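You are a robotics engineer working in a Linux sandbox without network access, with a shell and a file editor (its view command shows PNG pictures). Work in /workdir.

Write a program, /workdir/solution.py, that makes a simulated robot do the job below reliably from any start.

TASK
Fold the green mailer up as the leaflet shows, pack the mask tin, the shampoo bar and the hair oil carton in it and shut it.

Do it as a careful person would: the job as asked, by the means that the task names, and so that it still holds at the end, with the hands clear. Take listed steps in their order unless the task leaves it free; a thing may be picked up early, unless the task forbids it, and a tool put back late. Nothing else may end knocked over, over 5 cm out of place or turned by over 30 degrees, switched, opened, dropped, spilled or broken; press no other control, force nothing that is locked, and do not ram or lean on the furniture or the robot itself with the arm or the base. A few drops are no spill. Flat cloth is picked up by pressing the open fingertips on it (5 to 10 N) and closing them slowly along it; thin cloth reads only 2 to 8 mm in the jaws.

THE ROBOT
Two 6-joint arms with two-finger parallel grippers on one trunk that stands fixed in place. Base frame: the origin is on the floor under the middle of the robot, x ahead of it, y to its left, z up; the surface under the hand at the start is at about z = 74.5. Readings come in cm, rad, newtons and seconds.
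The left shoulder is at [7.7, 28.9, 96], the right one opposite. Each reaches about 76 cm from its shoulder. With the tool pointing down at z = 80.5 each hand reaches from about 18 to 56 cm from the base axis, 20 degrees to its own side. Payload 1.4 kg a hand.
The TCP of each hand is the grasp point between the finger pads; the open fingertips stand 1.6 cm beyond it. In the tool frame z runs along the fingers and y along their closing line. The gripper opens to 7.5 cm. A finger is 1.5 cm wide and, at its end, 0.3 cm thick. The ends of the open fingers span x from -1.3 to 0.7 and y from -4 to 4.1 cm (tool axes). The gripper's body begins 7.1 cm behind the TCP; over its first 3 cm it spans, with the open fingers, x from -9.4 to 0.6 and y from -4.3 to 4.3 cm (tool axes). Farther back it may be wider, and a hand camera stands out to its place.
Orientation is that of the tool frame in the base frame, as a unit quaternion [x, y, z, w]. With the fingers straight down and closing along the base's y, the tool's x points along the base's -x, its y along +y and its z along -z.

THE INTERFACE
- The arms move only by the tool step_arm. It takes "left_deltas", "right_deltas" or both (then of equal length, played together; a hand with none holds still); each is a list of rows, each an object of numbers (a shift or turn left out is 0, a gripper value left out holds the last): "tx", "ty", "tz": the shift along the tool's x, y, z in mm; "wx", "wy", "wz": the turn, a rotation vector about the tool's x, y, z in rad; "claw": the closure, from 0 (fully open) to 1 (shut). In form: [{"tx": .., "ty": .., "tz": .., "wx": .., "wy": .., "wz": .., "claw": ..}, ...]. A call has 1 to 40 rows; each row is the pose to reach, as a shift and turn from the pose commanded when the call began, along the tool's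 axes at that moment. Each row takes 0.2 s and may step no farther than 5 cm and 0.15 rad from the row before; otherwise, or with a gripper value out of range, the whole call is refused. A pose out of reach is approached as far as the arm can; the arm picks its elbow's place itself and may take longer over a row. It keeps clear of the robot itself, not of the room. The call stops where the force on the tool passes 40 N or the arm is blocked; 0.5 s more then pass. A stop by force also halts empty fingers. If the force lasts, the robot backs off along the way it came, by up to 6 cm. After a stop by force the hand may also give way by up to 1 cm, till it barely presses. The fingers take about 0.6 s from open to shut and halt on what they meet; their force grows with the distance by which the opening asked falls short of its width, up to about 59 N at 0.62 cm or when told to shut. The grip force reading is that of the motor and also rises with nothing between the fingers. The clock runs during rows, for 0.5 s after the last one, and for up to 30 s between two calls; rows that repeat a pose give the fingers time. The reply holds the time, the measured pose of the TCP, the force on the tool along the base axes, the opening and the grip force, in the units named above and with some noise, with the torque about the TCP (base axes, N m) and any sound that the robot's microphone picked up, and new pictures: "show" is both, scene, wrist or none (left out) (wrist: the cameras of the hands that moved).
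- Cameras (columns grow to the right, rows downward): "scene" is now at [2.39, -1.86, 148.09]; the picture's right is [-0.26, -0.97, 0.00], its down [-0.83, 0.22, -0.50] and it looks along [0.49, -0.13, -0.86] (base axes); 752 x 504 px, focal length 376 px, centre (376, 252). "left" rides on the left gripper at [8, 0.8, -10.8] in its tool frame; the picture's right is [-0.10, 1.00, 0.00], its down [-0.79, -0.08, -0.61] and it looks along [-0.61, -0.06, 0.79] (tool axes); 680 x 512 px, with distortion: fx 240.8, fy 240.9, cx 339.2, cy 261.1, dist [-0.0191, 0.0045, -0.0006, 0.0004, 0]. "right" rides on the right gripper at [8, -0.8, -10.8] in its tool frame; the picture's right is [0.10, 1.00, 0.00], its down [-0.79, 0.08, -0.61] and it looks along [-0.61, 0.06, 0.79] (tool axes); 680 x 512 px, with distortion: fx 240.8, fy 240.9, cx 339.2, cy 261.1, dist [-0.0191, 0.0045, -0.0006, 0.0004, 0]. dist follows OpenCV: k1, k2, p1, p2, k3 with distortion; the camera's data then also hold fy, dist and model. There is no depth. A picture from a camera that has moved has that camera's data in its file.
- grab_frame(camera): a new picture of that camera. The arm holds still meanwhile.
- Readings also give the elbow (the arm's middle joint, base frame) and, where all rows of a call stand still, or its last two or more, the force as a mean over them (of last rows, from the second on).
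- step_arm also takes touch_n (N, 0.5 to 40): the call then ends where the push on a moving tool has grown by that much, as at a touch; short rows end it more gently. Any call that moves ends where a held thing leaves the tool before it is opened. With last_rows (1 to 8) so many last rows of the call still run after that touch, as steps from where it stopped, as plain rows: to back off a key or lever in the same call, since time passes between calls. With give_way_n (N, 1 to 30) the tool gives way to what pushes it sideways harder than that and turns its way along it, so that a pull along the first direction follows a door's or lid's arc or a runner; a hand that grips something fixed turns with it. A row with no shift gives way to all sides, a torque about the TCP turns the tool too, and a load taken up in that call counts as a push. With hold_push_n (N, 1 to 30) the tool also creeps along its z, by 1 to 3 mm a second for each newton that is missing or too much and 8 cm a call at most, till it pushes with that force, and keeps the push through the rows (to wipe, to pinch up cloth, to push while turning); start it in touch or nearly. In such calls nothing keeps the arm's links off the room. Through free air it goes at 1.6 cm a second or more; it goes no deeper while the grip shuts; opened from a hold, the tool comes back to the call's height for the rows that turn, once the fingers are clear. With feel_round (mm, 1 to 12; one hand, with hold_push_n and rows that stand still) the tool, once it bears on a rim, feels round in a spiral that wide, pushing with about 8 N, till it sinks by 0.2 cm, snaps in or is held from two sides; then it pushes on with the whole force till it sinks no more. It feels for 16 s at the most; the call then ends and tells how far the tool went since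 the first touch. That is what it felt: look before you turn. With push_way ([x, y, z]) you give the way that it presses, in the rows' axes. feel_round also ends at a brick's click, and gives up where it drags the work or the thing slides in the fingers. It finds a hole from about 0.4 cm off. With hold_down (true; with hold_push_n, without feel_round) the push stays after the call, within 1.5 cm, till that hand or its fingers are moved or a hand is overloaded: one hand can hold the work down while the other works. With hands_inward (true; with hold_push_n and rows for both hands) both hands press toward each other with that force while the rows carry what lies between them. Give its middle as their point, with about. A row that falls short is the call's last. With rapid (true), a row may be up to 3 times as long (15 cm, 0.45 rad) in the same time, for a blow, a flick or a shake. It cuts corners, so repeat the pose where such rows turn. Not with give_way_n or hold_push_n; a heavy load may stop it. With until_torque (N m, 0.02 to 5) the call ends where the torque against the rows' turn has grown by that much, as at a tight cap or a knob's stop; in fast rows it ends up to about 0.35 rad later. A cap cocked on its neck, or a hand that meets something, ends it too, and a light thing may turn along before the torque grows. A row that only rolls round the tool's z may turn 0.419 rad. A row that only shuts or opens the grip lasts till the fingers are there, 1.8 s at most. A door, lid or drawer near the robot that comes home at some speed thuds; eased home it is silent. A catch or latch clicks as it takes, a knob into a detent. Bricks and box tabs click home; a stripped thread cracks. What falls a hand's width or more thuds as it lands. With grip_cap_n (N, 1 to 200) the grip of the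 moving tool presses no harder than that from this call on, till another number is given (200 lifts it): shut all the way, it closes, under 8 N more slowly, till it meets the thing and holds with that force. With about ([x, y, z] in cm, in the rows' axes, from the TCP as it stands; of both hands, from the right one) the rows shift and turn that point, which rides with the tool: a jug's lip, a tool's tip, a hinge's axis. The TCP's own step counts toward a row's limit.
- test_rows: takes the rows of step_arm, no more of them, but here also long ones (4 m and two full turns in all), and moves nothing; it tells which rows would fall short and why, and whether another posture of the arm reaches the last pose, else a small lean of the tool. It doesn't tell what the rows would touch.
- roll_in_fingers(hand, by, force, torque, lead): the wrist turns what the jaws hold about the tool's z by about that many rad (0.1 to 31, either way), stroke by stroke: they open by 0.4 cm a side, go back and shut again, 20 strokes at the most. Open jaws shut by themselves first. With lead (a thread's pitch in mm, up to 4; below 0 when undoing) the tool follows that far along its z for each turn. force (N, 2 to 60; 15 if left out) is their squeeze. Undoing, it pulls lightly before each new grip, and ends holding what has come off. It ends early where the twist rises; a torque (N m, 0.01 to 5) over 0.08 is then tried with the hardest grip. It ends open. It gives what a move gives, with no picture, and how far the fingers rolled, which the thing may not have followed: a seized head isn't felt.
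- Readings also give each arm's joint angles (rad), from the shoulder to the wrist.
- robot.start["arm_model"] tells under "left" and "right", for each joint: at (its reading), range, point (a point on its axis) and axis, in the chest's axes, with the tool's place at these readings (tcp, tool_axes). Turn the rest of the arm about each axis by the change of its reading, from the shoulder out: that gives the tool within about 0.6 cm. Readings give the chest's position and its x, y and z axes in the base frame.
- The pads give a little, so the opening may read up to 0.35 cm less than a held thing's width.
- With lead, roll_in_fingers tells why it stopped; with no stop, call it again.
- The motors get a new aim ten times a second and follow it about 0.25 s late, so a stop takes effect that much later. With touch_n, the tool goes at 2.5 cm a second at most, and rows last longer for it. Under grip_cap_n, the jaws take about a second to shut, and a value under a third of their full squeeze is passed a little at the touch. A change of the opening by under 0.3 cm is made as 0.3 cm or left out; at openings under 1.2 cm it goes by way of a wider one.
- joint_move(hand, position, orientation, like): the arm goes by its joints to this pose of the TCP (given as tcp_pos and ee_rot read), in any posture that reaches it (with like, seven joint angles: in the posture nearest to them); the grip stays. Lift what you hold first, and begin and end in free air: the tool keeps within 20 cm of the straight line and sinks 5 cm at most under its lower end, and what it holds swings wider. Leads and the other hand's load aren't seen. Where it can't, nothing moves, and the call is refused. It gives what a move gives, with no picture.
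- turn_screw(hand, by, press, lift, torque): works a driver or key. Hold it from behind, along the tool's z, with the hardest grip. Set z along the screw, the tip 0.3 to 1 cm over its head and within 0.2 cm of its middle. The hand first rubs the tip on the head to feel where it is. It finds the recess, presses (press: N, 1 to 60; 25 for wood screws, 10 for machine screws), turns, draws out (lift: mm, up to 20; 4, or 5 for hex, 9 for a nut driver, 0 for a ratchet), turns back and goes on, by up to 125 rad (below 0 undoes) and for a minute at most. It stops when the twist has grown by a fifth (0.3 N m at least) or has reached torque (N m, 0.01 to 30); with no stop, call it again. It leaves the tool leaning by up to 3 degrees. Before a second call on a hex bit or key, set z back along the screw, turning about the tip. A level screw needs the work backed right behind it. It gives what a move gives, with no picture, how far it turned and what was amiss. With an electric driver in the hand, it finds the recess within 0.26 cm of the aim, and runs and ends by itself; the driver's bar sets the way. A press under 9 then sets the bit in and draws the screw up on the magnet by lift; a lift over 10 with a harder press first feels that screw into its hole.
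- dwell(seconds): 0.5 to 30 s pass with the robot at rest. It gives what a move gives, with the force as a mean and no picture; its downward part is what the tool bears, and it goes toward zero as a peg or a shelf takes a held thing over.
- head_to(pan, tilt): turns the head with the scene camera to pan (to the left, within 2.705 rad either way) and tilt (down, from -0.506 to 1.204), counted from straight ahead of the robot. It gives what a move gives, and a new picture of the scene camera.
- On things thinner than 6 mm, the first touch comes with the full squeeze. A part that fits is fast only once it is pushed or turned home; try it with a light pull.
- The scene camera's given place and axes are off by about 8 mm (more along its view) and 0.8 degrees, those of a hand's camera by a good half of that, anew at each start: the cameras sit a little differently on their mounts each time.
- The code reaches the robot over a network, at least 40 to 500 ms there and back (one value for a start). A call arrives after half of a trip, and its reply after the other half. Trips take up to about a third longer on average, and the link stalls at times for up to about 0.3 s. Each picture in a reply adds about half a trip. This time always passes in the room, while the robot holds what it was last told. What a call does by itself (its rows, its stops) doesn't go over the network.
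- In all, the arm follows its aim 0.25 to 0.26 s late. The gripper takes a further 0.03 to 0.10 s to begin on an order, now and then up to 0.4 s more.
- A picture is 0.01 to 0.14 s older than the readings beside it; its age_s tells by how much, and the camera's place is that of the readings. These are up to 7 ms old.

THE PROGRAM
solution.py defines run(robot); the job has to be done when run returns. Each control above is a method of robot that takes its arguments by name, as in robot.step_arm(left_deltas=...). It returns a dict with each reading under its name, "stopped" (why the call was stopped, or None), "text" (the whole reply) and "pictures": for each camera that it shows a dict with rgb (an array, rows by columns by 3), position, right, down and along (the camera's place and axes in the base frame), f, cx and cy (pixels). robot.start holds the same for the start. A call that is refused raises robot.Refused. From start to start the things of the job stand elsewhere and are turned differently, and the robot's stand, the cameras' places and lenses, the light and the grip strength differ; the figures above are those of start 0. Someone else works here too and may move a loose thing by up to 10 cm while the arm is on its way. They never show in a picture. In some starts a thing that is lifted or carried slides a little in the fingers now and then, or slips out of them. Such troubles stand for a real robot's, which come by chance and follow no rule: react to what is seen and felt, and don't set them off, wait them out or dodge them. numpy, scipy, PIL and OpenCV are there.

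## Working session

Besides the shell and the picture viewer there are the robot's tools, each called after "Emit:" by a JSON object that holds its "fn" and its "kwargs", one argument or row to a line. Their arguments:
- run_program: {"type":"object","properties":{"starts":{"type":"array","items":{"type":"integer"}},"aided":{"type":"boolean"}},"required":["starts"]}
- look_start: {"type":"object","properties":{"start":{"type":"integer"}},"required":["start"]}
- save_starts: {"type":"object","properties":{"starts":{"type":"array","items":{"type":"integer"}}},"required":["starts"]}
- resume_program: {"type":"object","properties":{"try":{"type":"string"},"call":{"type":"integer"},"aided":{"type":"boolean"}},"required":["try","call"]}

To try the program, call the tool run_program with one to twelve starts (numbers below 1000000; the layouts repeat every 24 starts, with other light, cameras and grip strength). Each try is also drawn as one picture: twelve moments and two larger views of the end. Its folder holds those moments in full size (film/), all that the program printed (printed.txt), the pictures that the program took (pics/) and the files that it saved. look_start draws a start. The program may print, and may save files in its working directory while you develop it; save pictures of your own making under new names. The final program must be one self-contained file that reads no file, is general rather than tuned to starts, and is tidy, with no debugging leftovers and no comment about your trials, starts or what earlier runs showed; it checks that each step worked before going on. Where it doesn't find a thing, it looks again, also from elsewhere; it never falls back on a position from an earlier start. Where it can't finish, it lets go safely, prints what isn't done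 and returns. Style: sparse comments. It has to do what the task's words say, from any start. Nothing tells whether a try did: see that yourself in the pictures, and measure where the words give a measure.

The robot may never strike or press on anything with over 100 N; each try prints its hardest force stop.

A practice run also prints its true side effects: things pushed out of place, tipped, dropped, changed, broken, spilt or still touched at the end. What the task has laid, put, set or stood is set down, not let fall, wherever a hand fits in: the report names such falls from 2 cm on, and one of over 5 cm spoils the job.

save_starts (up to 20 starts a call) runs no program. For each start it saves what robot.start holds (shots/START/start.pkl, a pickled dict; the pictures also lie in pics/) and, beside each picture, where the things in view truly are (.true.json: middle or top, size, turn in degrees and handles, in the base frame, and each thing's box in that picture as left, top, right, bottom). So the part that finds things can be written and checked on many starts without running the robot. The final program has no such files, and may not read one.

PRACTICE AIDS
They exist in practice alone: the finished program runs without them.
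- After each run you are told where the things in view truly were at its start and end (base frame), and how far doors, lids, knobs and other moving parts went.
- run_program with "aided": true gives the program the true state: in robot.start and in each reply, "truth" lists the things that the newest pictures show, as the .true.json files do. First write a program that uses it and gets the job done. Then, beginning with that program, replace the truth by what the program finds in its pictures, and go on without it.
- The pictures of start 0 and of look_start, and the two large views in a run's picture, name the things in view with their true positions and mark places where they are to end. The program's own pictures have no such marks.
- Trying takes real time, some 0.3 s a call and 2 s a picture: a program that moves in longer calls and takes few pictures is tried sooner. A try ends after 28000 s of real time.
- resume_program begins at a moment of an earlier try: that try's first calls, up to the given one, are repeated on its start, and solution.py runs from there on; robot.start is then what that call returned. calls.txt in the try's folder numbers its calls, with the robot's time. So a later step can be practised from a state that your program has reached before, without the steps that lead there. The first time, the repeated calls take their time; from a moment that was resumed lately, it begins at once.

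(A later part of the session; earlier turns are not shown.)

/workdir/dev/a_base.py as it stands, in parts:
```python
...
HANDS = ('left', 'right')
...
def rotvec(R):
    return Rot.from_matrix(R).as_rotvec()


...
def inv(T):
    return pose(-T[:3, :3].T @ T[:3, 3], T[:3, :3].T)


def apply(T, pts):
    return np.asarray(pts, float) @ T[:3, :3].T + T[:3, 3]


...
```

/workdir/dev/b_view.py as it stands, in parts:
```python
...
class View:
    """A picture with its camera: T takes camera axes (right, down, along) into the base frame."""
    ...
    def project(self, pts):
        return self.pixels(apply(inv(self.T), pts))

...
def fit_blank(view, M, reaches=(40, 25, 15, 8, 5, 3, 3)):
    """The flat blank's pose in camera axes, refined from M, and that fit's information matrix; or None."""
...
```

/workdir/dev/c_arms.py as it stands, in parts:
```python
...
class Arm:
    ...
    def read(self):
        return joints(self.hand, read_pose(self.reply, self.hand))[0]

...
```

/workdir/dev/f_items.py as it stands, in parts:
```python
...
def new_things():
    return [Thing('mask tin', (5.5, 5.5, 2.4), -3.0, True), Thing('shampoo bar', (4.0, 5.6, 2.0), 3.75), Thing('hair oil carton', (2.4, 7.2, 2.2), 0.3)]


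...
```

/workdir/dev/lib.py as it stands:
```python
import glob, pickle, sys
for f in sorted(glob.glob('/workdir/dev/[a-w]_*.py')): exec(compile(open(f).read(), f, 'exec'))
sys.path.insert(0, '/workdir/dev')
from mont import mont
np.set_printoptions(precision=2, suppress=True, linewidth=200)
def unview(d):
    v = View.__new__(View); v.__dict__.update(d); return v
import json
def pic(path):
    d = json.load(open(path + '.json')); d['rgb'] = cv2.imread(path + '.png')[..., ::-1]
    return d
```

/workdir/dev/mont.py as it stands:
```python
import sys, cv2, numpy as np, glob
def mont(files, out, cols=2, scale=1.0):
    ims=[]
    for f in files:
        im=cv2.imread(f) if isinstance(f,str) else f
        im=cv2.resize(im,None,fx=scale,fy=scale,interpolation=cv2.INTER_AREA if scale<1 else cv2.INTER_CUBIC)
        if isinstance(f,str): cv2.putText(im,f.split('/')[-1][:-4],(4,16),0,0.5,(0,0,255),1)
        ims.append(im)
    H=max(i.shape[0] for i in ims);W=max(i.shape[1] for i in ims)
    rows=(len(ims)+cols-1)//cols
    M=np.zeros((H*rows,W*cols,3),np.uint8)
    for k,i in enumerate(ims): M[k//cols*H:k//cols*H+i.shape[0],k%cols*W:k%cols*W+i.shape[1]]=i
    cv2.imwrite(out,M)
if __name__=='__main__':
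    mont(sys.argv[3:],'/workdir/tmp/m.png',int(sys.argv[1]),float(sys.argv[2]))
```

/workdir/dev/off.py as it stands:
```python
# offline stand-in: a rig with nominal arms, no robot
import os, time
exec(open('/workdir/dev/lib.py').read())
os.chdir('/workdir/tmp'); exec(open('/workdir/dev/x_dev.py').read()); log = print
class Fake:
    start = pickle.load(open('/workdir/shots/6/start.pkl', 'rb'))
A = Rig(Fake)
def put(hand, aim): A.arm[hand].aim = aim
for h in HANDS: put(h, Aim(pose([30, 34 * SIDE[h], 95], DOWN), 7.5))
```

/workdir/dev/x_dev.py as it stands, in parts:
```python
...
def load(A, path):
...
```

Emit:
{"fn": "run_program", "kwargs": {
  "starts": [0,1,7,9,15,16,19,20],
  "aided": true
}}

```text
start 0: the program ran to its end; ended at 109 s after 66 calls; force stops 0; side effects: none; picture: runs/057_start0/film.png
truly, at the start (base frame, cm): green mailer middle [48.2, -8.5, 74.6], turned -40.0 degrees; mask tin middle [39.2, -44.5, 75.7], turned -125.0 degrees; green mailer inside top [48.5, -8.2, 74.8], turned -40.0 degrees; shampoo bar middle [41.8, 23.9, 75.5], turned -8.0 degrees; hair oil carton middle [67.3, 26.2, 75.6], turned 138.0 degrees; green mailer left inner wall middle [33.0, 4.4, 74.6], turned to 0.0 degrees (shut 90.0, open 0.0); green mailer left wall top middle [35.6, 2.1, 74.6], turned to 0.0 degrees (shut 90.0, open 0.0); green mailer left outer wall middle [38.3, -0.1, 74.6], turned to -0.0 degrees (shut 90.0, open 0.0); green mailer left back ear middle [44.7, 5.8, 74.6], turned to 0.0 degrees (shut 90.0, open 0.0); green mailer left front ear middle [33.5, -7.4, 74.6], turned to -0.0 degrees (shut 90.0, open 0.0); green mailer front wall middle [42.5, -15.2, 74.6], turned to 0.0 degrees (shut 90.0, open 0.0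); green mailer left lid wing middle [51.1, 11.9, 74.6], turned to 0.0 degrees (shut 90.0, open 0.0); green mailer back wall middle [53.9, -1.8, 74.6], turned to -0.0 degrees (shut 90.0, open 0.0); green mailer right front ear middle [51.7, -22.9, 74.6], turned to -0.0 degrees (shut 90.0, open 0.0); green mailer lid middle [59.5, 4.7, 74.6], turned to -0.0 degrees (shut 90.0, open 0.0); green mailer right outer wall middle [58.1, -17.0, 74.6], turned to -0.0 degrees (shut 90.0, open 0.0)
truly, at the end (base frame, cm): green mailer middle [48.2, -8.5, 74.6], turned -40.0 degrees; mask tin middle [39.2, -44.5, 75.7], turned -125.0 degrees; green mailer inside top [48.5, -8.2, 74.8], turned -40.0 degrees; shampoo bar middle [41.8, 23.9, 75.5], turned -8.0 degrees; hair oil carton middle [67.3, 26.2, 75.6], turned 138.0 degrees; green mailer front wall middle [42.5, -15.2, 74.6], turned to 0.0 degrees (shut 90.0, open 0.0); green mailer right front ear middle [51.7, -22.9, 74.6], turned to -0.0 degrees (shut 90.0, open 0.0); green mailer left front ear middle [33.5, -7.4, 74.6], turned to -0.0 degrees (shut 90.0, open 0.0); green mailer left inner wall middle [33.0, 4.4, 74.6], turned to 0.0 degrees (shut 90.0, open 0.0); green mailer left lid wing middle [51.1, 11.9, 74.6], turned to 0.0 degrees (shut 90.0, open 0.0); green mailer left back ear middle [44.7, 5.8, 74.6], turned to 0.0 degrees (shut 90.0, open 0.0); green mailer left wall top middle [35.6, 2.1, 74.6], turned to 0.0 degrees (shut 90.0, open 0.0); green mailer right outer wall middle [58.1, -17.0, 74.6], turned to -0.0 degrees (shut 90.0, open 0.0); green mailer right wall top middle [60.8, -19.2, 74.6], turned to 0.0 degrees (shut 90.0, open 0.0); green mailer left outer wall middle [38.3, -0.1, 74.6], turned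 to -0.0 degrees (shut 90.0, open 0.0); green mailer right inner wall middle [63.4, -21.4, 74.6], turned to 0.0 degrees (shut 90.0, open 0.0)
truly, parts that move: green mailer left inner wall turns from 90 (shut) to 0 (open) degrees: 0 at the start, 0 to 0 on the way, 0 at the end; green mailer left wall top turns from 90 (shut) to 0 (open) degrees: 0 at the start, 0 to 0 on the way, 0 at the end; green mailer left outer wall turns from 90 (shut) to 0 (open) degrees: -0 at the start, -0 to -0 on the way, -0 at the end; green mailer left back ear turns from 90 (shut) to 0 (open) degrees: 0 at the start, 0 to 0 on the way, 0 at the end; green mailer left front ear turns from 90 (shut) to 0 (open) degrees: -0 at the start, -0 to -0 on the way, -0 at the end; green mailer front wall turns from 90 (shut) to 0 (open) degrees: 0 at the start, 0 to 0 on the way, 0 at the end; green mailer left lid wing turns from 90 (shut) to 0 (open) degrees: 0 at the start, 0 to 0 on the way, 0 at the end; green mailer back wall turns from 90 (shut) to 0 (open) degrees: -0 at the start, -0 to -0 on the way, -0 at the end

start 1: the program ran to its end; ended at 116 s after 66 calls; force stops 0; side effects: none; picture: runs/057_start1/film.png
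truly, at the start (base frame, cm): green mailer middle [46.8, 2.9, 74.6], turned 42.0 degrees; mask tin middle [46.9, -21.1, 75.7], turned 101.0 degrees; green mailer inside top [46.5, 3.2, 74.8], turned 42.0 degrees; shampoo bar middle [33.3, 39.8, 75.5], turned -21.0 degrees; hair oil carton middle [54.7, 26.0, 75.6], turned -73.0 degrees; green mailer tuck flap middle [29.4, 21.9, 74.6], turned to -0.0 degrees (shut 90.0, open 0.0); green mailer lid middle [35.0, 15.8, 74.6], turned to -0.0 degrees (shut 90.0, open 0.0); green mailer right lid wing middle [43.1, 23.3, 74.6], turned to 0.0 degrees (shut 90.0, open 0.0); green mailer left lid wing middle [26.8, 8.4, 74.6], turned to 0.0 degrees (shut 90.0, open 0.0); green mailer back wall middle [40.8, 9.4, 74.6], turned to -0.0 degrees (shut 90.0, open 0.0); green mailer right back ear middle [49.8, 17.4, 74.6], turned to 0.0 degrees (shut 90.0, open 0.0); green mailer left back ear middle [32.1, 1.2, 74.6], turned to 0.0 degrees (shut 90.0, open 0.0); green mailer left inner wall middle [32.1, -10.5, 74.6], turned to 0.0 degrees (shut 90.0, open 0.0); green mailer right outer wall middle [56.4, 11.7, 74.6], turned to -0.0 degrees (shut 90.0, open 0.0); green mailer left front ear middle [43.8, -11.6, 74.6], turned to -0.0 degrees (shut 90.0, open 0.0); green mailer right wall top middle [58.9, 14.0, 74.6], turned to 0.0 degrees (shut 90.0, open 0.0)
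truly, at the end (base frame, cm): green mailer middle [46.8, 2.9, 74.6], turned 42.0 degrees; mask tin middle [46.9, -21.1, 75.7], turned 101.0 degrees; green mailer inside top [46.5, 3.2, 74.8], turned 42.0 degrees; shampoo bar middle [33.3, 39.8, 75.5], turned -21.0 degrees; hair oil carton middle [54.7, 26.0, 75.6], turned -73.0 degrees; green mailer tuck flap middle [29.4, 21.9, 74.6], turned to -0.0 degrees (shut 90.0, open 0.0); green mailer right lid wing middle [43.1, 23.3, 74.6], turned to 0.0 degrees (shut 90.0, open 0.0); green mailer lid middle [35.0, 15.8, 74.6], turned to -0.0 degrees (shut 90.0, open 0.0); green mailer left inner wall middle [32.1, -10.5, 74.6], turned to 0.0 degrees (shut 90.0, open 0.0); green mailer right back ear middle [49.8, 17.4, 74.6], turned to 0.0 degrees (shut 90.0, open 0.0); green mailer left lid wing middle [26.8, 8.4, 74.6], turned to 0.0 degrees (shut 90.0, open 0.0); green mailer left wall top middle [34.6, -8.2, 74.6], turned to 0.0 degrees (shut 90.0, open 0.0); green mailer left front ear middle [43.8, -11.6, 74.6], turned to -0.0 degrees (shut 90.0, open 0.0); green mailer back wall middle [40.8, 9.4, 74.6], turned to -0.0 degrees (shut 90.0, open 0.0); green mailer left outer wall middle [37.2, -5.9, 74.6], turned to -0.0 degrees (shut 90.0, open 0.0); green mailer left back ear middle [32.1, 1.2, 74.6], turned to 0.0 degrees (shut 90.0, open 0.0)
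truly, parts that move: green mailer tuck flap turns from 90 (shut) to 0 (open) degrees: -0 at the start, -0 to -0 on the way, -0 at the end; green mailer lid turns from 90 (shut) to 0 (open) degrees: -0 at the start, -0 to -0 on the way, -0 at the end; green mailer right lid wing turns from 90 (shut) to 0 (open) degrees: 0 at the start, 0 to 0 on the way, 0 at the end; green mailer left lid wing turns from 90 (shut) to 0 (open) degrees: 0 at the start, 0 to 0 on the way, 0 at the end; green mailer back wall turns from 90 (shut) to 0 (open) degrees: -0 at the start, -0 to -0 on the way, -0 at the end; green mailer right back ear turns from 90 (shut) to 0 (open) degrees: 0 at the start, 0 to 0 on the way, 0 at the end; green mailer left back ear turns from 90 (shut) to 0 (open) degrees: 0 at the start, 0 to 0 on the way, 0 at the end; green mailer left inner wall turns from 90 (shut) to 0 (open) degrees: 0 at the start, 0 to 0 on the way, 0 at the end

start 7: the program ran to its end; ended at 130 s after 66 calls; force stops 0; side effects: none; picture: runs/057_start7/film.png
truly, at the start (base frame, cm): green mailer middle [50.3, -3.6, 74.6], turned 113.0 degrees; mask tin middle [41.7, -31.3, 75.7], turned -110.0 degrees; green mailer inside top [49.9, -3.8, 74.8], turned 113.0 degrees; shampoo bar middle [62.3, 19.4, 75.5], turned -100.0 degrees; hair oil carton middle [33.7, 21.5, 75.6], turned 160.0 degrees; green mailer tuck flap middle [26.6, -13.5, 74.6], turned to -0.0 degrees (shut 90.0, open 0.0); green mailer lid middle [34.2, -10.3, 74.6], turned to -0.0 degrees (shut 90.0, open 0.0); green mailer left lid wing middle [38.4, -20.5, 74.6], turned to 0.0 degrees (shut 90.0, open 0.0); green mailer back wall middle [42.2, -7.0, 74.6], turned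 to -0.0 degrees (shut 90.0, open 0.0); green mailer right lid wing middle [29.9, -0.2, 74.6], turned to 0.0 degrees (shut 90.0, open 0.0); green mailer left back ear middle [46.9, -18.0, 74.6], turned to 0.0 degrees (shut 90.0, open 0.0); green mailer right back ear middle [37.7, 4.1, 74.6], turned to 0.0 degrees (shut 90.0, open 0.0); green mailer left outer wall middle [55.3, -15.6, 74.6], turned to -0.0 degrees (shut 90.0, open 0.0); green mailer left wall top middle [56.6, -18.8, 74.6], turned to 0.0 degrees (shut 90.0, open 0.0); green mailer right outer wall middle [45.3, 8.4, 74.6], turned to -0.0 degrees (shut 90.0, open 0.0); green mailer left inner wall middle [58.0, -22.0, 74.6], turned to 0.0 degrees (shut 90.0, open 0.0)
truly, at the end (base frame, cm): green mailer middle [50.3, -3.6, 74.6], turned 113.0 degrees; mask tin middle [41.7, -31.3, 75.7], turned -110.0 degrees; green mailer inside top [49.9, -3.8, 74.8], turned 113.0 degrees; shampoo bar middle [62.3, 19.4, 75.5], turned -100.0 degrees; hair oil carton middle [33.7, 21.5, 75.6], turned 160.0 degrees; green mailer left lid wing middle [38.4, -20.5, 74.6], turned to 0.0 degrees (shut 90.0, open 0.0); green mailer tuck flap middle [26.6, -13.5, 74.6], turned to -0.0 degrees (shut 90.0, open 0.0); green mailer left back ear middle [46.9, -18.0, 74.6], turned to 0.0 degrees (shut 90.0, open 0.0); green mailer right inner wall middle [42.6, 14.8, 74.6], turned to 0.0 degrees (shut 90.0, open 0.0); green mailer lid middle [34.2, -10.3, 74.6], turned to -0.0 degrees (shut 90.0, open 0.0); green mailer right wall top middle [44.0, 11.6, 74.6], turned to 0.0 degrees (shut 90.0, open 0.0); green mailer back wall middle [42.2, -7.0, 74.6], turned to -0.0 degrees (shut 90.0, open 0.0); green mailer right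 outer wall middle [45.3, 8.4, 74.6], turned to -0.0 degrees (shut 90.0, open 0.0); green mailer left inner wall middle [58.0, -22.0, 74.6], turned to 0.0 degrees (shut 90.0, open 0.0); green mailer left wall top middle [56.6, -18.8, 74.6], turned to 0.0 degrees (shut 90.0, open 0.0); green mailer left outer wall middle [55.3, -15.6, 74.6], turned to -0.0 degrees (shut 90.0, open 0.0)
truly, parts that move: green mailer tuck flap turns from 90 (shut) to 0 (open) degrees: -0 at the start, -0 to -0 on the way, -0 at the end; green mailer lid turns from 90 (shut) to 0 (open) degrees: -0 at the start, -0 to -0 on the way, -0 at the end; green mailer left lid wing turns from 90 (shut) to 0 (open) degrees: 0 at the start, 0 to 0 on the way, 0 at the end; green mailer back wall turns from 90 (shut) to 0 (open) degrees: -0 at the start, -0 to -0 on the way, -0 at the end; green mailer right lid wing turns from 90 (shut) to 0 (open) degrees: 0 at the start, 0 to 0 on the way, 0 at the end; green mailer left back ear turns from 90 (shut) to 0 (open) degrees: 0 at the start, 0 to 0 on the way, 0 at the end; green mailer right back ear turns from 90 (shut) to 0 (open) degrees: 0 at the start, 0 to 0 on the way, 0 at the end; green mailer left outer wall turns from 90 (shut) to 0 (open) degrees: -0 at the start, -0 to -0 on the way, -0 at the end

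start 9: the program ran to its end; ended at 121 s after 66 calls; force stops 0; side effects: none; picture: runs/057_start9/film.png
truly, at the start (base frame, cm): green mailer middle [48.8, -10.5, 74.6], turned -141.0 degrees; mask tin middle [33.9, -40.1, 75.7], turned 163.0 degrees; green mailer inside top [49.1, -10.8, 74.8], turned -141.0 degrees; shampoo bar middle [43.7, 17.5, 75.5], turned 42.0 degrees; hair oil carton middle [48.0, 28.3, 75.6], turned 104.0 degrees; green mailer right inner wall middle [33.4, -23.1, 74.6], turned to 0.0 degrees (shut 90.0, open 0.0); green mailer right wall top middle [36.1, -20.9, 74.6], turned to 0.0 degrees (shut 90.0, open 0.0); green mailer right front ear middle [34.1, -11.4, 74.6], turned to -0.0 degrees (shut 90.0, open 0.0); green mailer right outer wall middle [38.8, -18.7, 74.6], turned to -0.0 degrees (shut 90.0, open 0.0); green mailer front wall middle [43.3, -3.7, 74.6], turned to 0.0 degrees (shut 90.0, open 0.0); green mailer left front ear middle [52.6, 3.8, 74.6], turned to -0.0 degrees (shut 90.0, open 0.0); green mailer right back ear middle [45.0, -24.8, 74.6], turned to 0.0 degrees (shut 90.0, open 0.0); green mailer back wall middle [54.4, -17.3, 74.6], turned to -0.0 degrees (shut 90.0, open 0.0); green mailer right lid wing middle [51.4, -31.0, 74.6], turned to 0.0 degrees (shut 90.0, open 0.0); green mailer left outer wall middle [58.9, -2.3, 74.6], turned to -0.0 degrees (shut 90.0, open 0.0); green mailer left wall top middle [61.6, -0.1, 74.6], turned to 0.0 degrees (shut 90.0, open 0.0)
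truly, at the end (base frame, cm): green mailer middle [48.8, -10.5, 74.6], turned -141.0 degrees; mask tin middle [33.9, -40.1, 75.7], turned 163.0 degrees; green mailer inside top [49.1, -10.8, 74.8], turned -141.0 degrees; shampoo bar middle [43.7, 17.5, 75.5], turned 42.0 degrees; hair oil carton middle [48.0, 28.3, 75.6], turned 104.0 degrees; green mailer right inner wall middle [33.4, -23.1, 74.6], turned to 0.0 degrees (shut 90.0, open 0.0); green mailer right wall top middle [36.1, -20.9, 74.6], turned to 0.0 degrees (shut 90.0, open 0.0); green mailer right outer wall middle [38.8, -18.7, 74.6], turned to -0.0 degrees (shut 90.0, open 0.0); green mailer right back ear middle [45.0, -24.8, 74.6], turned to 0.0 degrees (shut 90.0, open 0.0); green mailer right lid wing middle [51.4, -31.0, 74.6], turned to 0.0 degrees (shut 90.0, open 0.0); green mailer right front ear middle [34.1, -11.4, 74.6], turned to -0.0 degrees (shut 90.0, open 0.0); green mailer back wall middle [54.4, -17.3, 74.6], turned to -0.0 degrees (shut 90.0, open 0.0); green mailer lid middle [59.9, -24.0, 74.6], turned to -0.0 degrees (shut 90.0, open 0.0); green mailer front wall middle [43.3, -3.7, 74.6], turned to 0.0 degrees (shut 90.0, open 0.0); green mailer tuck flap middle [65.1, -30.4, 74.6], turned to -0.0 degrees (shut 90.0, open 0.0); green mailer left front ear middle [52.6, 3.8, 74.6], turned to -0.0 degrees (shut 90.0, open 0.0)
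truly, parts that move: green mailer right inner wall turns from 90 (shut) to 0 (open) degrees: 0 at the start, 0 to 0 on the way, 0 at the end; green mailer right wall top turns from 90 (shut) to 0 (open) degrees: 0 at the start, 0 to 0 on the way, 0 at the end; green mailer right front ear turns from 90 (shut) to 0 (open) degrees: -0 at the start, -0 to -0 on the way, -0 at the end; green mailer right outer wall turns from 90 (shut) to 0 (open) degrees: -0 at the start, -0 to -0 on the way, -0 at the end; green mailer front wall turns from 90 (shut) to 0 (open) degrees: 0 at the start, 0 to 0 on the way, 0 at the end; green mailer left front ear turns from 90 (shut) to 0 (open) degrees: -0 at the start, -0 to -0 on the way, -0 at the end; green mailer right back ear turns from 90 (shut) to 0 (open) degrees: 0 at the start, 0 to 0 on the way, 0 at the end; green mailer back wall turns from 90 (shut) to 0 (open) degrees: -0 at the start, -0 to -0 on the way, -0 at the end

start 15: the program ran to its end; ended at 105 s after 66 calls; force stops 0; side effects: none; picture: runs/057_start15/film.png
truly, at the start (base frame, cm): green mailer middle [48.5, 4.2, 74.6], turned -62.0 degrees; mask tin middle [47.4, -20.6, 75.7], turned -39.0 degrees; green mailer inside top [48.8, 4.3, 74.8], turned -62.0 degrees; shampoo bar middle [48.9, 31.9, 75.5], turned 123.0 degrees; hair oil carton middle [69.4, 33.8, 75.6], turned 67.0 degrees; green mailer front wall middle [40.7, 0.1, 74.6], turned to 0.0 degrees (shut 90.0, open 0.0); green mailer right front ear middle [46.4, -10.5, 74.6], turned to -0.0 degrees (shut 90.0, open 0.0); green mailer left inner wall middle [39.2, 21.8, 74.6], turned to 0.0 degrees (shut 90.0, open 0.0); green mailer left wall top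 middle [40.8, 18.8, 74.6], turned to 0.0 degrees (shut 90.0, open 0.0); green mailer left outer wall middle [42.4, 15.7, 74.6], turned to -0.0 degrees (shut 90.0, open 0.0); green mailer left front ear middle [35.2, 10.8, 74.6], turned to -0.0 degrees (shut 90.0, open 0.0); green mailer right outer wall middle [54.5, -7.4, 74.6], turned to -0.0 degrees (shut 90.0, open 0.0); green mailer left back ear middle [50.6, 18.8, 74.6], turned to 0.0 degrees (shut 90.0, open 0.0); green mailer right wall top middle [56.1, -10.5, 74.6], turned to 0.0 degrees (shut 90.0, open 0.0); green mailer right inner wall middle [57.7, -13.5, 74.6], turned to 0.0 degrees (shut 90.0, open 0.0); green mailer left lid wing middle [58.9, 22.0, 74.6], turned to 0.0 degrees (shut 90.0, open 0.0)
truly, at the end (base frame, cm): green mailer middle [48.5, 4.2, 74.6], turned -62.0 degrees; mask tin middle [47.4, -20.6, 75.7], turned -39.0 degrees; green mailer inside top [48.8, 4.3, 74.8], turned -62.0 degrees; shampoo bar middle [48.9, 31.9, 75.5], turned 123.0 degrees; hair oil carton middle [69.4, 33.8, 75.6], turned 67.0 degrees; green mailer left inner wall middle [39.2, 21.8, 74.6], turned to 0.0 degrees (shut 90.0, open 0.0); green mailer left wall top middle [40.8, 18.8, 74.6], turned to 0.0 degrees (shut 90.0, open 0.0); green mailer left outer wall middle [42.4, 15.7, 74.6], turned to -0.0 degrees (shut 90.0, open 0.0); green mailer left front ear middle [35.2, 10.8, 74.6], turned to -0.0 degrees (shut 90.0, open 0.0); green mailer left back ear middle [50.6, 18.8, 74.6], turned to 0.0 degrees (shut 90.0, open 0.0); green mailer right front ear middle [46.4, -10.5, 74.6], turned to -0.0 degrees (shut 90.0, open 0.0); green mailer left lid wing middle [58.9, 22.0, 74.6], turned to 0.0 degrees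 (shut 90.0, open 0.0); green mailer right inner wall middle [57.7, -13.5, 74.6], turned to 0.0 degrees (shut 90.0, open 0.0); green mailer right wall top middle [56.1, -10.5, 74.6], turned to 0.0 degrees (shut 90.0, open 0.0); green mailer front wall middle [40.7, 0.1, 74.6], turned to 0.0 degrees (shut 90.0, open 0.0); green mailer right outer wall middle [54.5, -7.4, 74.6], turned to -0.0 degrees (shut 90.0, open 0.0)
truly, parts that move: green mailer front wall turns from 90 (shut) to 0 (open) degrees: 0 at the start, 0 to 0 on the way, 0 at the end; green mailer right front ear turns from 90 (shut) to 0 (open) degrees: -0 at the start, -0 to -0 on the way, -0 at the end; green mailer left inner wall turns from 90 (shut) to 0 (open) degrees: 0 at the start, 0 to 0 on the way, 0 at the end; green mailer left wall top turns from 90 (shut) to 0 (open) degrees: 0 at the start, 0 to 0 on the way, 0 at the end; green mailer left outer wall turns from 90 (shut) to 0 (open) degrees: -0 at the start, -0 to -0 on the way, -0 at the end; green mailer left front ear turns from 90 (shut) to 0 (open) degrees: -0 at the start, -0 to -0 on the way, -0 at the end; green mailer right outer wall turns from 90 (shut) to 0 (open) degrees: -0 at the start, -0 to -0 on the way, -0 at the end; green mailer left back ear turns from 90 (shut) to 0 (open) degrees: 0 at the start, 0 to 0 on the way, 0 at the end

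start 16: the program ran to its end; ended at 151 s after 66 calls; force stops 0; side effects: none; picture: runs/057_start16/film.png
truly, at the start (base frame, cm): green mailer middle [36.3, -6.9, 74.6], turned -26.0 degrees; mask tin middle [26.1, -22.7, 75.7], turned -88.0 degrees; green mailer inside top [36.5, -6.5, 74.8], turned -26.0 degrees; shampoo bar middle [36.5, 32.2, 75.5], turned 129.0 degrees; hair oil carton middle [52.9, 36.6, 75.6], turned -48.0 degrees; green mailer front wall middle [32.5, -14.8, 74.6], turned to 0.0 degrees (shut 90.0, open 0.0); green mailer left lid wing middle [34.0, 13.7, 74.6], turned to 0.0 degrees (shut 90.0, open 0.0); green mailer left front ear middle [21.8, -9.4, 74.6], turned to -0.0 degrees (shut 90.0, open 0.0); green mailer left outer wall middle [24.6, -1.2, 74.6], turned to -0.0 degrees (shut 90.0, open 0.0); green mailer tuck flap middle [47.5, 16.3, 74.6], turned to -0.0 degrees (shut 90.0, open 0.0); green mailer lid middle [43.9, 8.8, 74.6], turned to -0.0 degrees (shut 90.0, open 0.0); green mailer left back ear middle [29.3, 6.2, 74.6], turned to 0.0 degrees (shut 90.0, open 0.0); green mailer right front ear middle [43.4, -19.9, 74.6], turned to -0.0 degrees (shut 90.0, open 0.0); green mailer back wall middle [40.2, 1.1, 74.6], turned to -0.0 degrees (shut 90.0, open 0.0); green mailer left wall top middle [21.5, 0.3, 74.6], turned to -0.0 degrees (shut 90.0, open 0.0); green mailer right outer wall middle [48.0, -12.5, 74.6], turned to -0.0 degrees (shut 90.0, open 0.0)
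truly, at the end (base frame, cm): green mailer middle [36.3, -6.9, 74.6], turned -26.0 degrees; mask tin middle [26.1, -22.7, 75.7], turned -88.0 degrees; green mailer inside top [36.5, -6.5, 74.8], turned -26.0 degrees; shampoo bar middle [36.5, 32.2, 75.5], turned 129.0 degrees; hair oil carton middle [52.9, 36.6, 75.6], turned -48.0 degrees; green mailer front wall middle [32.5, -14.8, 74.6], turned to 0.0 degrees (shut 90.0, open 0.0); green mailer right front ear middle [43.4, -19.9, 74.6], turned to -0.0 degrees (shut 90.0, open 0.0); green mailer left lid wing middle [34.0, 13.7, 74.6], turned to 0.0 degrees (shut 90.0, open 0.0); green mailer tuck flap middle [47.5, 16.3, 74.6], turned to -0.0 degrees (shut 90.0, open 0.0); green mailer left front ear middle [21.8, -9.4, 74.6], turned to -0.0 degrees (shut 90.0, open 0.0); green mailer right outer wall middle [48.0, -12.5, 74.6], turned to -0.0 degrees (shut 90.0, open 0.0); green mailer left back ear middle [29.3, 6.2, 74.6], turned to 0.0 degrees (shut 90.0, open 0.0); green mailer right wall top middle [51.2, -14.1, 74.6], turned to 0.0 degrees (shut 90.0, open 0.0); green mailer lid middle [43.9, 8.8, 74.6], turned to -0.0 degrees (shut 90.0, open 0.0); green mailer right inner wall middle [54.3, -15.6, 74.6], turned to 0.0 degrees (shut 90.0, open 0.0); green mailer left outer wall middle [24.6, -1.2, 74.6], turned to -0.0 degrees (shut 90.0, open 0.0)
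truly, parts that move: green mailer front wall turns from 90 (shut) to 0 (open) degrees: 0 at the start, 0 to 0 on the way, 0 at the end; green mailer left lid wing turns from 90 (shut) to 0 (open) degrees: 0 at the start, 0 to 0 on the way, 0 at the end; green mailer left front ear turns from 90 (shut) to 0 (open) degrees: -0 at the start, -0 to -0 on the way, -0 at the end; green mailer left outer wall turns from 90 (shut) to 0 (open) degrees: -0 at the start, -0 to -0 on the way, -0 at the end; green mailer tuck flap turns from 90 (shut) to 0 (open) degrees: -0 at the start, -0 to -0 on the way, -0 at the end; green mailer lid turns from 90 (shut) to 0 (open) degrees: -0 at the start, -0 to -0 on the way, -0 at the end; green mailer left back ear turns from 90 (shut) to 0 (open) degrees: 0 at the start, 0 to 0 on the way, 0 at the end; green mailer right front ear turns from 90 (shut) to 0 (open) degrees: -0 at the start, -0 to -0 on the way, -0 at the end

start 19: the program ran to its end; ended at 105 s after 66 calls; force stops 0; side effects: none; picture: runs/057_start19/film.png
truly, at the start (base frame, cm): green mailer middle [46.1, -0.7, 74.6], turned -76.0 degrees; mask tin middle [65.2, -27.9, 75.7], turned 84.0 degrees; green mailer inside top [46.5, -0.6, 74.8], turned -76.0 degrees; shampoo bar middle [36.1, 26.1, 75.5], turned 105.0 degrees; hair oil carton middle [75.9, 14.9, 75.6], turned 178.0 degrees; green mailer left inner wall middle [41.5, 18.6, 74.6], turned to 0.0 degrees (shut 90.0, open 0.0); green mailer left wall top middle [42.3, 15.3, 74.6], turned to 0.0 degrees (shut 90.0, open 0.0); green mailer right front ear middle [40.5, -14.4, 74.6], turned to -0.0 degrees (shut 90.0, open 0.0); green mailer left front ear middle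 [34.9, 8.9, 74.6], turned to -0.0 degrees (shut 90.0, open 0.0); green mailer left outer wall middle [43.1, 11.9, 74.6], turned to -0.0 degrees (shut 90.0, open 0.0); green mailer front wall middle [37.6, -2.8, 74.6], turned to 0.0 degrees (shut 90.0, open 0.0); green mailer left back ear middle [51.8, 13.0, 74.6], turned to 0.0 degrees (shut 90.0, open 0.0); green mailer right outer wall middle [49.2, -13.4, 74.6], turned to -0.0 degrees (shut 90.0, open 0.0); green mailer right wall top middle [50.0, -16.7, 74.6], turned to 0.0 degrees (shut 90.0, open 0.0); green mailer right inner wall middle [50.8, -20.1, 74.6], turned to 0.0 degrees (shut 90.0, open 0.0); green mailer right back ear middle [57.4, -10.3, 74.6], turned to 0.0 degrees (shut 90.0, open 0.0)
truly, at the end (base frame, cm): green mailer middle [46.1, -0.7, 74.6], turned -76.0 degrees; mask tin middle [65.2, -27.9, 75.7], turned 84.0 degrees; green mailer inside top [46.5, -0.6, 74.8], turned -76.0 degrees; shampoo bar middle [36.1, 26.1, 75.5], turned 105.0 degrees; hair oil carton middle [75.9, 14.9, 75.6], turned 178.0 degrees; green mailer left inner wall middle [41.5, 18.6, 74.6], turned to 0.0 degrees (shut 90.0, open 0.0); green mailer right front ear middle [40.5, -14.4, 74.6], turned to -0.0 degrees (shut 90.0, open 0.0); green mailer left wall top middle [42.3, 15.3, 74.6], turned to 0.0 degrees (shut 90.0, open 0.0); green mailer right inner wall middle [50.8, -20.1, 74.6], turned to 0.0 degrees (shut 90.0, open 0.0); green mailer left front ear middle [34.9, 8.9, 74.6], turned to -0.0 degrees (shut 90.0, open 0.0); green mailer left outer wall middle [43.1, 11.9, 74.6], turned to -0.0 degrees (shut 90.0, open 0.0); green mailer right wall top middle [50.0, -16.7, 74.6], turned to 0.0 degrees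 (shut 90.0, open 0.0); green mailer right outer wall middle [49.2, -13.4, 74.6], turned to -0.0 degrees (shut 90.0, open 0.0); green mailer left back ear middle [51.8, 13.0, 74.6], turned to 0.0 degrees (shut 90.0, open 0.0); green mailer front wall middle [37.6, -2.8, 74.6], turned to 0.0 degrees (shut 90.0, open 0.0); green mailer right back ear middle [57.4, -10.3, 74.6], turned to 0.0 degrees (shut 90.0, open 0.0)
truly, parts that move: green mailer left inner wall turns from 90 (shut) to 0 (open) degrees: 0 at the start, 0 to 0 on the way, 0 at the end; green mailer left wall top turns from 90 (shut) to 0 (open) degrees: 0 at the start, 0 to 0 on the way, 0 at the end; green mailer right front ear turns from 90 (shut) to 0 (open) degrees: -0 at the start, -0 to -0 on the way, -0 at the end; green mailer left front ear turns from 90 (shut) to 0 (open) degrees: -0 at the start, -0 to -0 on the way, -0 at the end; green mailer left outer wall turns from 90 (shut) to 0 (open) degrees: -0 at the start, -0 to -0 on the way, -0 at the end; green mailer front wall turns from 90 (shut) to 0 (open) degrees: 0 at the start, 0 to 0 on the way, 0 at the end; green mailer left back ear turns from 90 (shut) to 0 (open) degrees: 0 at the start, 0 to 0 on the way, 0 at the end; green mailer right outer wall turns from 90 (shut) to 0 (open) degrees: -0 at the start, -0 to -0 on the way, -0 at the end

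start 20: the program ran to its end; ended at 121 s after 66 calls; force stops 0; side effects: none; picture: runs/057_start20/film.png
truly, at the start (base frame, cm): green mailer middle [45.3, -9.3, 74.6], turned -178.0 degrees; mask tin middle [45.7, -48.8, 75.7], turned -178.0 degrees; green mailer inside top [45.3, -9.7, 74.8], turned -178.0 degrees; shampoo bar middle [52.6, 21.5, 75.5], turned 30.0 degrees; hair oil carton middle [36.5, 28.7, 75.6], turned 93.0 degrees; green mailer right back ear middle [33.7, -18.4, 74.6], turned to 0.0 degrees (shut 90.0, open 0.0); green mailer right front ear middle [32.9, -1.1, 74.6], turned to -0.0 degrees (shut 90.0, open 0.0); green mailer right lid wing middle [35.0, -27.2, 74.6], turned to 0.0 degrees (shut 90.0, open 0.0); green mailer right outer wall middle [32.3, -9.8, 74.6], turned to -0.0 degrees (shut 90.0, open 0.0); green mailer right wall top middle [28.8, -10.0, 74.6], turned to 0.0 degrees (shut 90.0, open 0.0); green mailer back wall middle [45.6, -18.1, 74.6], turned to -0.0 degrees (shut 90.0, open 0.0); green mailer lid middle [46.0, -26.7, 74.6], turned to -0.0 degrees (shut 90.0, open 0.0); green mailer right inner wall middle [25.4, -10.1, 74.6], turned to 0.0 degrees (shut 90.0, open 0.0); green mailer front wall middle [44.9, -0.5, 74.6], turned to 0.0 degrees (shut 90.0, open 0.0); green mailer tuck flap middle [46.4, -35.0, 74.6], turned to -0.0 degrees (shut 90.0, open 0.0); green mailer left lid wing middle [57.0, -26.3, 74.6], turned to 0.0 degrees (shut 90.0, open 0.0)
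truly, at the end (base frame, cm): green mailer middle [45.3, -9.3, 74.6], turned -178.0 degrees; mask tin middle [45.7, -48.8, 75.7], turned -178.0 degrees; green mailer inside top [45.3, -9.7, 74.8], turned -178.0 degrees; shampoo bar middle [52.6, 21.5, 75.5], turned 30.0 degrees; hair oil carton middle [36.5, 28.7, 75.6], turned 93.0 degrees; green mailer right lid wing middle [35.0, -27.2, 74.6], turned to 0.0 degrees (shut 90.0, open 0.0); green mailer right back ear middle [33.7, -18.4, 74.6], turned to 0.0 degrees (shut 90.0, open 0.0); green mailer tuck flap middle [46.4, -35.0, 74.6], turned to -0.0 degrees (shut 90.0, open 0.0); green mailer lid middle [46.0, -26.7, 74.6], turned to -0.0 degrees (shut 90.0, open 0.0); green mailer back wall middle [45.6, -18.1, 74.6], turned to -0.0 degrees (shut 90.0, open 0.0); green mailer right wall top middle [28.8, -10.0, 74.6], turned to 0.0 degrees (shut 90.0, open 0.0); green mailer right outer wall middle [32.3, -9.8, 74.6], turned to -0.0 degrees (shut 90.0, open 0.0); green mailer right inner wall middle [25.4, -10.1, 74.6], turned to 0.0 degrees (shut 90.0, open 0.0); green mailer left lid wing middle [57.0, -26.3, 74.6], turned to 0.0 degrees (shut 90.0, open 0.0); green mailer left back ear middle [57.6, -17.4, 74.6], turned to 0.0 degrees (shut 90.0, open 0.0); green mailer right front ear middle [32.9, -1.1, 74.6], turned to -0.0 degrees (shut 90.0, open 0.0)
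truly, parts that move: green mailer right back ear turns from 90 (shut) to 0 (open) degrees: 0 at the start, 0 to 0 on the way, 0 at the end; green mailer right front ear turns from 90 (shut) to 0 (open) degrees: -0 at the start, -0 to -0 on the way, -0 at the end; green mailer right lid wing turns from 90 (shut) to 0 (open) degrees: 0 at the start, 0 to 0 on the way, 0 at the end; green mailer right outer wall turns from 90 (shut) to 0 (open) degrees: -0 at the start, -0 to -0 on the way, -0 at the end; green mailer right wall top turns from 90 (shut) to 0 (open) degrees: 0 at the start, 0 to 0 on the way, 0 at the end; green mailer back wall turns from 90 (shut) to 0 (open) degrees: -0 at the start, -0 to -0 on the way, -0 at the end; green mailer lid turns from 90 (shut) to 0 (open) degrees: -0 at the start, -0 to -0 on the way, -0 at the end; green mailer right inner wall turns from 90 (shut) to 0 (open) degrees: 0 at the start, 0 to 0 on the way, 0 at the end
```

```bash
cd /workdir; for d in $(ls -d runs/*/ | tail -8); do echo $d; cat $d/log.txt; tail -1 $d/calls.txt; done
```

```text
runs/057_start0/
calibration [ 48.44 -11.07] -43.65422701008242 0.43114567073837756 [14, 14]
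cpu 13.269614028000001 [ 0.24 -2.57] -3.65422701008243
saved cal t 104.8
66 109.1 s grab_frame
runs/057_start1/
calibration [47.04  2.77] 42.47314378537052 0.5568899014429998 [14, 14]
cpu 14.598245502000001 [ 0.24 -0.13] 0.4731437853705143
saved cal t 112.8
66 116.4 s grab_frame
runs/057_start15/
calibration [48.61  3.43] -63.36234218573321 0.46502145729222544 [14, 14]
cpu 13.440146493 [ 0.11 -0.77] -1.3623421857332192
saved cal t 102.0
66 105.3 s grab_frame
runs/057_start16/
calibration [35.58 -7.41] -26.98798594189031 0.40825075377496917 [14, 14]
cpu 13.928801673999999 [-0.72 -0.51] -0.9879859418903167
saved cal t 146.3
66 150.7 s grab_frame
runs/057_start19/
calibration [46.22 -0.99] -76.6808445283996 0.4981892971532796 [14, 14]
cpu 13.129366028 [ 0.12 -0.29] -0.6808445283995942
saved cal t 101.8
66 104.6 s grab_frame
runs/057_start20/
calibration [44.29 -9.47] -178.23473026432433 0.426048580197357 [14, 14]
cpu 14.125394471999998 [-1.01 -0.17] -0.23473026432433391
saved cal t 117.3
66 120.8 s grab_frame
runs/057_start7/
calibration [48.96 -4.43] 111.29572911810435 0.48929611691433655 [14, 14]
cpu 14.09465379 [-1.34 -0.83] -1.7042708818956656
saved cal t 125.9
66 130.0 s grab_frame
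runs/057_start9/
calibration [ 47.73 -10.64] -140.4749288679332 0.4945665392641236 [14, 14]
cpu 13.903633369 [-1.07 -0.14] 0.5250711320668284
saved cal t 117.9
66 121.0 s grab_frame
```

```bash
cd /workdir; cat > tmp/t.py <<'E'
exec(open('/workdir/dev/off.py').read())
for n in (0,1,7,9,15,16):
    d=pickle.load(open(f'/workdir/runs/057_start{n}/cal.pkl','rb'))
    print(n, d['seat'][:3,3], np.degrees(rotvec(d['seat'][:3,:3])))
    for h in HANDS: print('  ', d['arms'][h]['x'])
E
python3 tmp/t.py
```

```text
0 [-0.33 -0.3   0.53] [0.27 1.59 2.47]
   [ 2.87 -0.27 -0.38 -5.37 -1.15  1.44  0.    0.04  0.06  0.22  0.34  0.1  -0.09 -0.15 -0.07  0.04 -0.21  0.71 -0.05  0.08  0.12  0.37 -0.9  -0.  ]
   [-3.61  0.71 -0.17  1.98 -0.73 -2.29  0.    0.01  0.05  0.37  0.38  0.1   0.54 -0.11  0.2  -0.61  0.27 -0.13  0.05 -0.08 -0.04 -0.07 -0.86 -0.  ]
1 [ 0.19 -1.08 -1.09] [0.8  0.18 0.15]
   [-0.59  0.16  0.12 -0.71 -1.61 -0.36 -0.    0.03 -0.06  0.36  0.52  0.1   0.4  -0.05 -0.32 -0.31  0.25 -0.11  0.01  0.06  0.12  0.17 -0.53  0.  ]
   [-0.17 -0.4   0.54 -1.43 -0.62 -2.11  0.    0.03  0.05  0.21  0.37  0.1  -0.2   0.09 -1.19  0.42 -0.21  0.13 -0.01 -0.06  0.17 -0.09 -0.43 -0.  ]
7 [-0.85 -0.11 -0.9 ] [-0.21  0.28  1.06]
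   [ 1.61 -0.02  0.07  0.77  0.6  -1.1  -0.    0.02  0.05  0.24  0.4   0.1   0.08 -0.15 -0.57 -0.17  0.02  0.15 -0.05  0.12 -0.01  0.1  -0.51 -0.  ]
   [-1.95  0.08 -0.41  5.16 -1.94 -0.4   0.    0.01  0.04  0.31  0.18  0.1  -0.14 -0.15 -0.38 -0.23 -0.39  0.02  0.05 -0.12 -0.55  0.03 -0.53 -0.  ]
9 [0.9  0.64 1.01] [-0.14 -0.73  0.76]
   [-0.96  0.33  0.3   2.62 -2.75  4.01 -0.    0.02  0.06  0.29  0.44  0.1   0.31  0.08  0.25 -0.13  0.21  0.02  0.03  0.17 -0.12  0.32 -1.04  0.  ]
   [ 0.43 -0.    0.15  1.9   0.38 -1.33 -0.    0.03  0.05  0.31  0.35  0.1  -0.32 -0.25  0.26 -0.3   0.57  0.03 -0.03 -0.17 -0.21 -0.26 -0.8   0.  ]
15 [-0.21 -0.42 -0.94] [-0.16  0.68  1.1 ]
   [ 1.13  0.22 -0.25 -1.45  0.54 -0.09 -0.    0.03  0.04  0.28  0.29  0.1   0.11 -0.11 -0.54 -0.29  0.06  0.14 -0.03 -0.06 -0.01 -0.08 -0.73 -0.  ]
   [-0.73  0.72  0.1   0.63  0.93 -0.04  0.    0.01  0.04  0.28  0.38  0.1  -0.33  0.56  0.03  0.05  0.19  0.14  0.03  0.06  0.01 -0.01 -1.18 -0.  ]
16 [-0.29  0.98 -1.64] [0.15 1.24 0.82]
   [ 1.12  0.83 -0.25  0.03  0.06 -0.67  0.    0.02  0.02  0.21  0.4   0.1  -0.17  0.13 -0.74 -0.39  0.27 -0.09 -0.04  0.17  0.02 -0.   -1.07 -0.  ]
   [-1.24  0.63 -0.74  3.23 -0.51  0.45  0.    0.03  0.07  0.34  0.38  0.1  -0.11  0.1  -0.64 -0.7   0.3   0.77  0.04 -0.17 -0.32  0.02 -0.98 -0.  ]
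```

```bash
cd /workdir; cat >> dev/lib.py <<'E'
def rec(path):
    d = pickle.load(open(path if path.startswith('/') else '/workdir/runs/' + path, 'rb'))
    for c, v in d['views'].items():
        T = v['T']
        d['views'][c] = View(dict(rgb=cv2.imdecode(v['png'], 1), position=T[:3, 3], right=T[:3, 0], down=T[:3, 1], along=T[:3, 2], f=v['f'][0], fy=v['f'][1], cx=v['c'][0], cy=v['c'][1], dist=v['dist']))
    return d
E
cat > tmp/t.py <<'E'
exec(open('/workdir/dev/off.py').read())
for n in (0,1,7,9,15,16,19,20):
    d=rec(f'057_start{n}/rec_001.pkl'); M=d['M']
    out=[]
    for c,v in d['views'].items():
        f=fit_blank(v,M)
        if f:
            E=inv(M)@v.T@f[0]; out+=[c,(v.T@f[0])[:3,3]-M[:3,3],np.degrees(rotvec(E[:3,:3]))]
    print(n,*out)
d=rec('057_start0/rec_001.pkl'); e=rec('057_start16/rec_001.pkl')
mont([v.rgb[...,::-1] for v in d['views'].values()]+[v.rgb[...,::-1] for v in e['views'].values()],'/workdir/tmp/m.png',3,0.7)
E
python3 tmp/t.py
```

```text
0 scene [ 0.    0.01 -0.01] [ 0.04 -0.01 -0.01] left [ 0.13 -0.05  0.01] [ 0.28 -0.17  0.16] right [ 0.06 -0.18 -0.07] [-0.04  0.04 -0.14]
1 scene [ 0. -0. -0.] [-0.02  0.01 -0.01] left [ 0.13 -0.   -0.08] [-0.03 -0.04  0.13] right [ 0.04 -0.05 -0.2 ] [-0.11  0.   -0.12]
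7 scene [0.   0.   0.01] [ 0.03 -0.01  0.  ] left [ 0.01 -0.1  -0.37] [ 0.12 -0.05 -0.08] right [ 0.   -0.12 -0.16] [ 0.13  0.02 -0.1 ]
9 scene [-0.01  0.    0.02] [-0.04 -0.01 -0.  ] left [ 0.13 -0.08 -0.21] [0.05 0.02 0.18] right [ 0.01 -0.1  -0.07] [ 0.1  -0.08  0.02]
15 scene [ 0.01 -0.   -0.  ] [-0.   -0.   -0.01] left [ 0.25  0.04 -0.14] [0.23 0.03 0.09] right [ 0.13 -0.15 -0.13] [-0.01 -0.15 -0.32]
16 scene [-0. -0. -0.] [-0.01  0.02 -0.  ] left [ 0.05 -0.19 -0.14] [-0.07 -0.18 -0.14] right [ 0.06 -0.04 -0.07] [ 0.14  0.11 -0.1 ]
19 scene [-0.01 -0.    0.01] [-0.    0.02  0.01] left [ 0.16  0.02 -0.15] [0.16 0.03 0.02] right [-0.01 -0.01 -0.15] [ 0.01 -0.11  0.05]
20 scene [-0. -0.  0.] [-0.   -0.02 -0.  ] left [ 0.19 -0.1  -0.19] [0.04 0.14 0.04] right [ 0.01 -0.08 -0.04] [-0.07 -0.1  -0.07]
```

View /workdir/tmp/m.png

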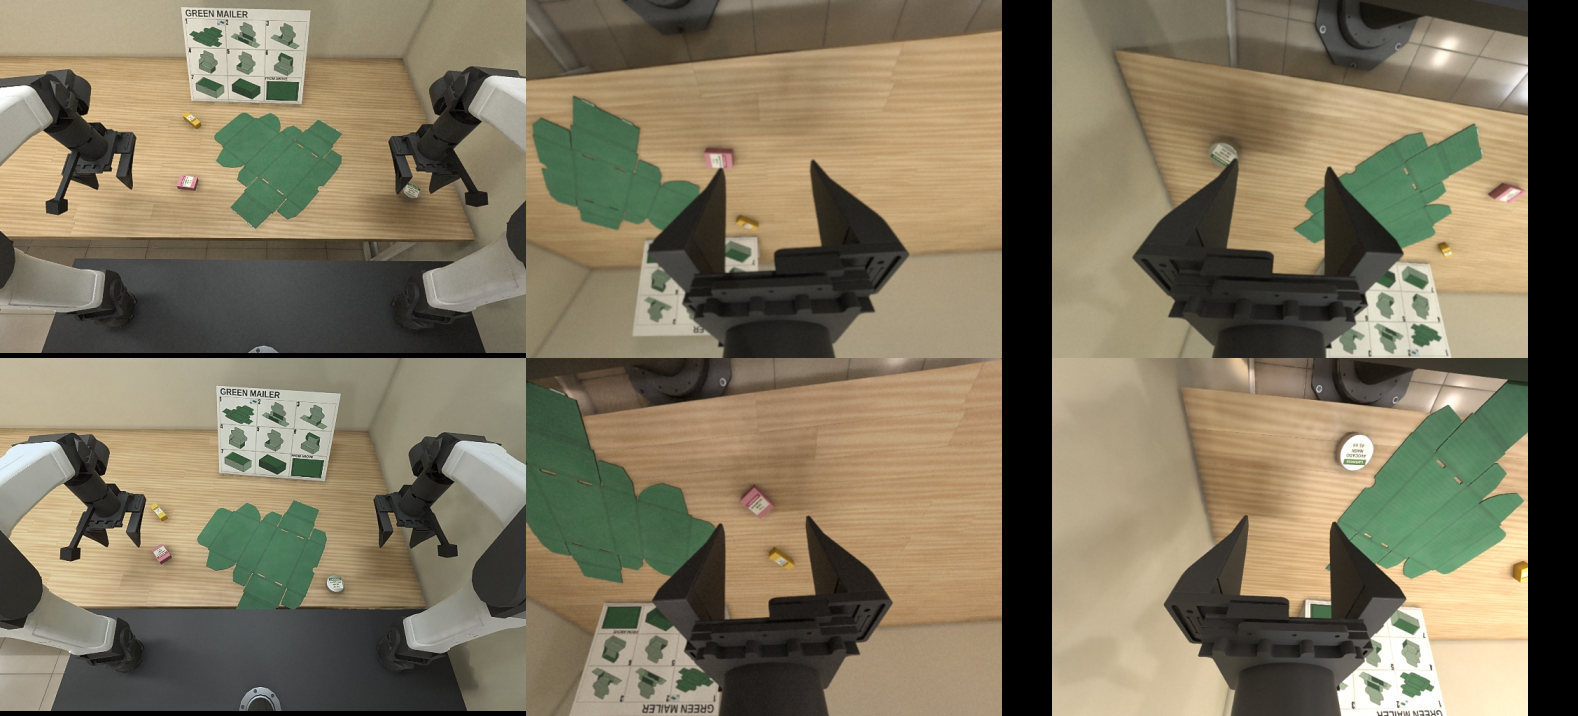

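```bash
cd /workdir; cat > tmp/crops.py <<'E'
exec(open('/workdir/dev/off.py').read())
rows=[]
for n in (0,1,7,9,15,16,19,20):
    d=rec(f'057_start{n}/rec_001.pkl'); G=pickle.load(open(f'/workdir/runs/057_start{n}/cal.pkl','rb'))['G']
    row=[]
    for th in new_things():
        t=d['truth'].get(th.name)
        for c in ('scene','right' if th.round else 'left'):
            v=d['views'][c]
            u,w=v.project(apply(G,t['centre'])) if t else (50,50)
            row.append(cv2.resize(cv2.getRectSubPix(v.rgb,(64,64),(float(u),float(w))),None,fx=2,fy=2,interpolation=cv2.INTER_CUBIC)[...,::-1])
    rows.append(np.hstack(row))
cv2.imwrite('/workdir/tmp/m.png',np.hstack([np.vstack(rows[:4]),np.vstack(rows[4:])]))
E
python3 tmp/crops.py
```

```text
(no output)
```

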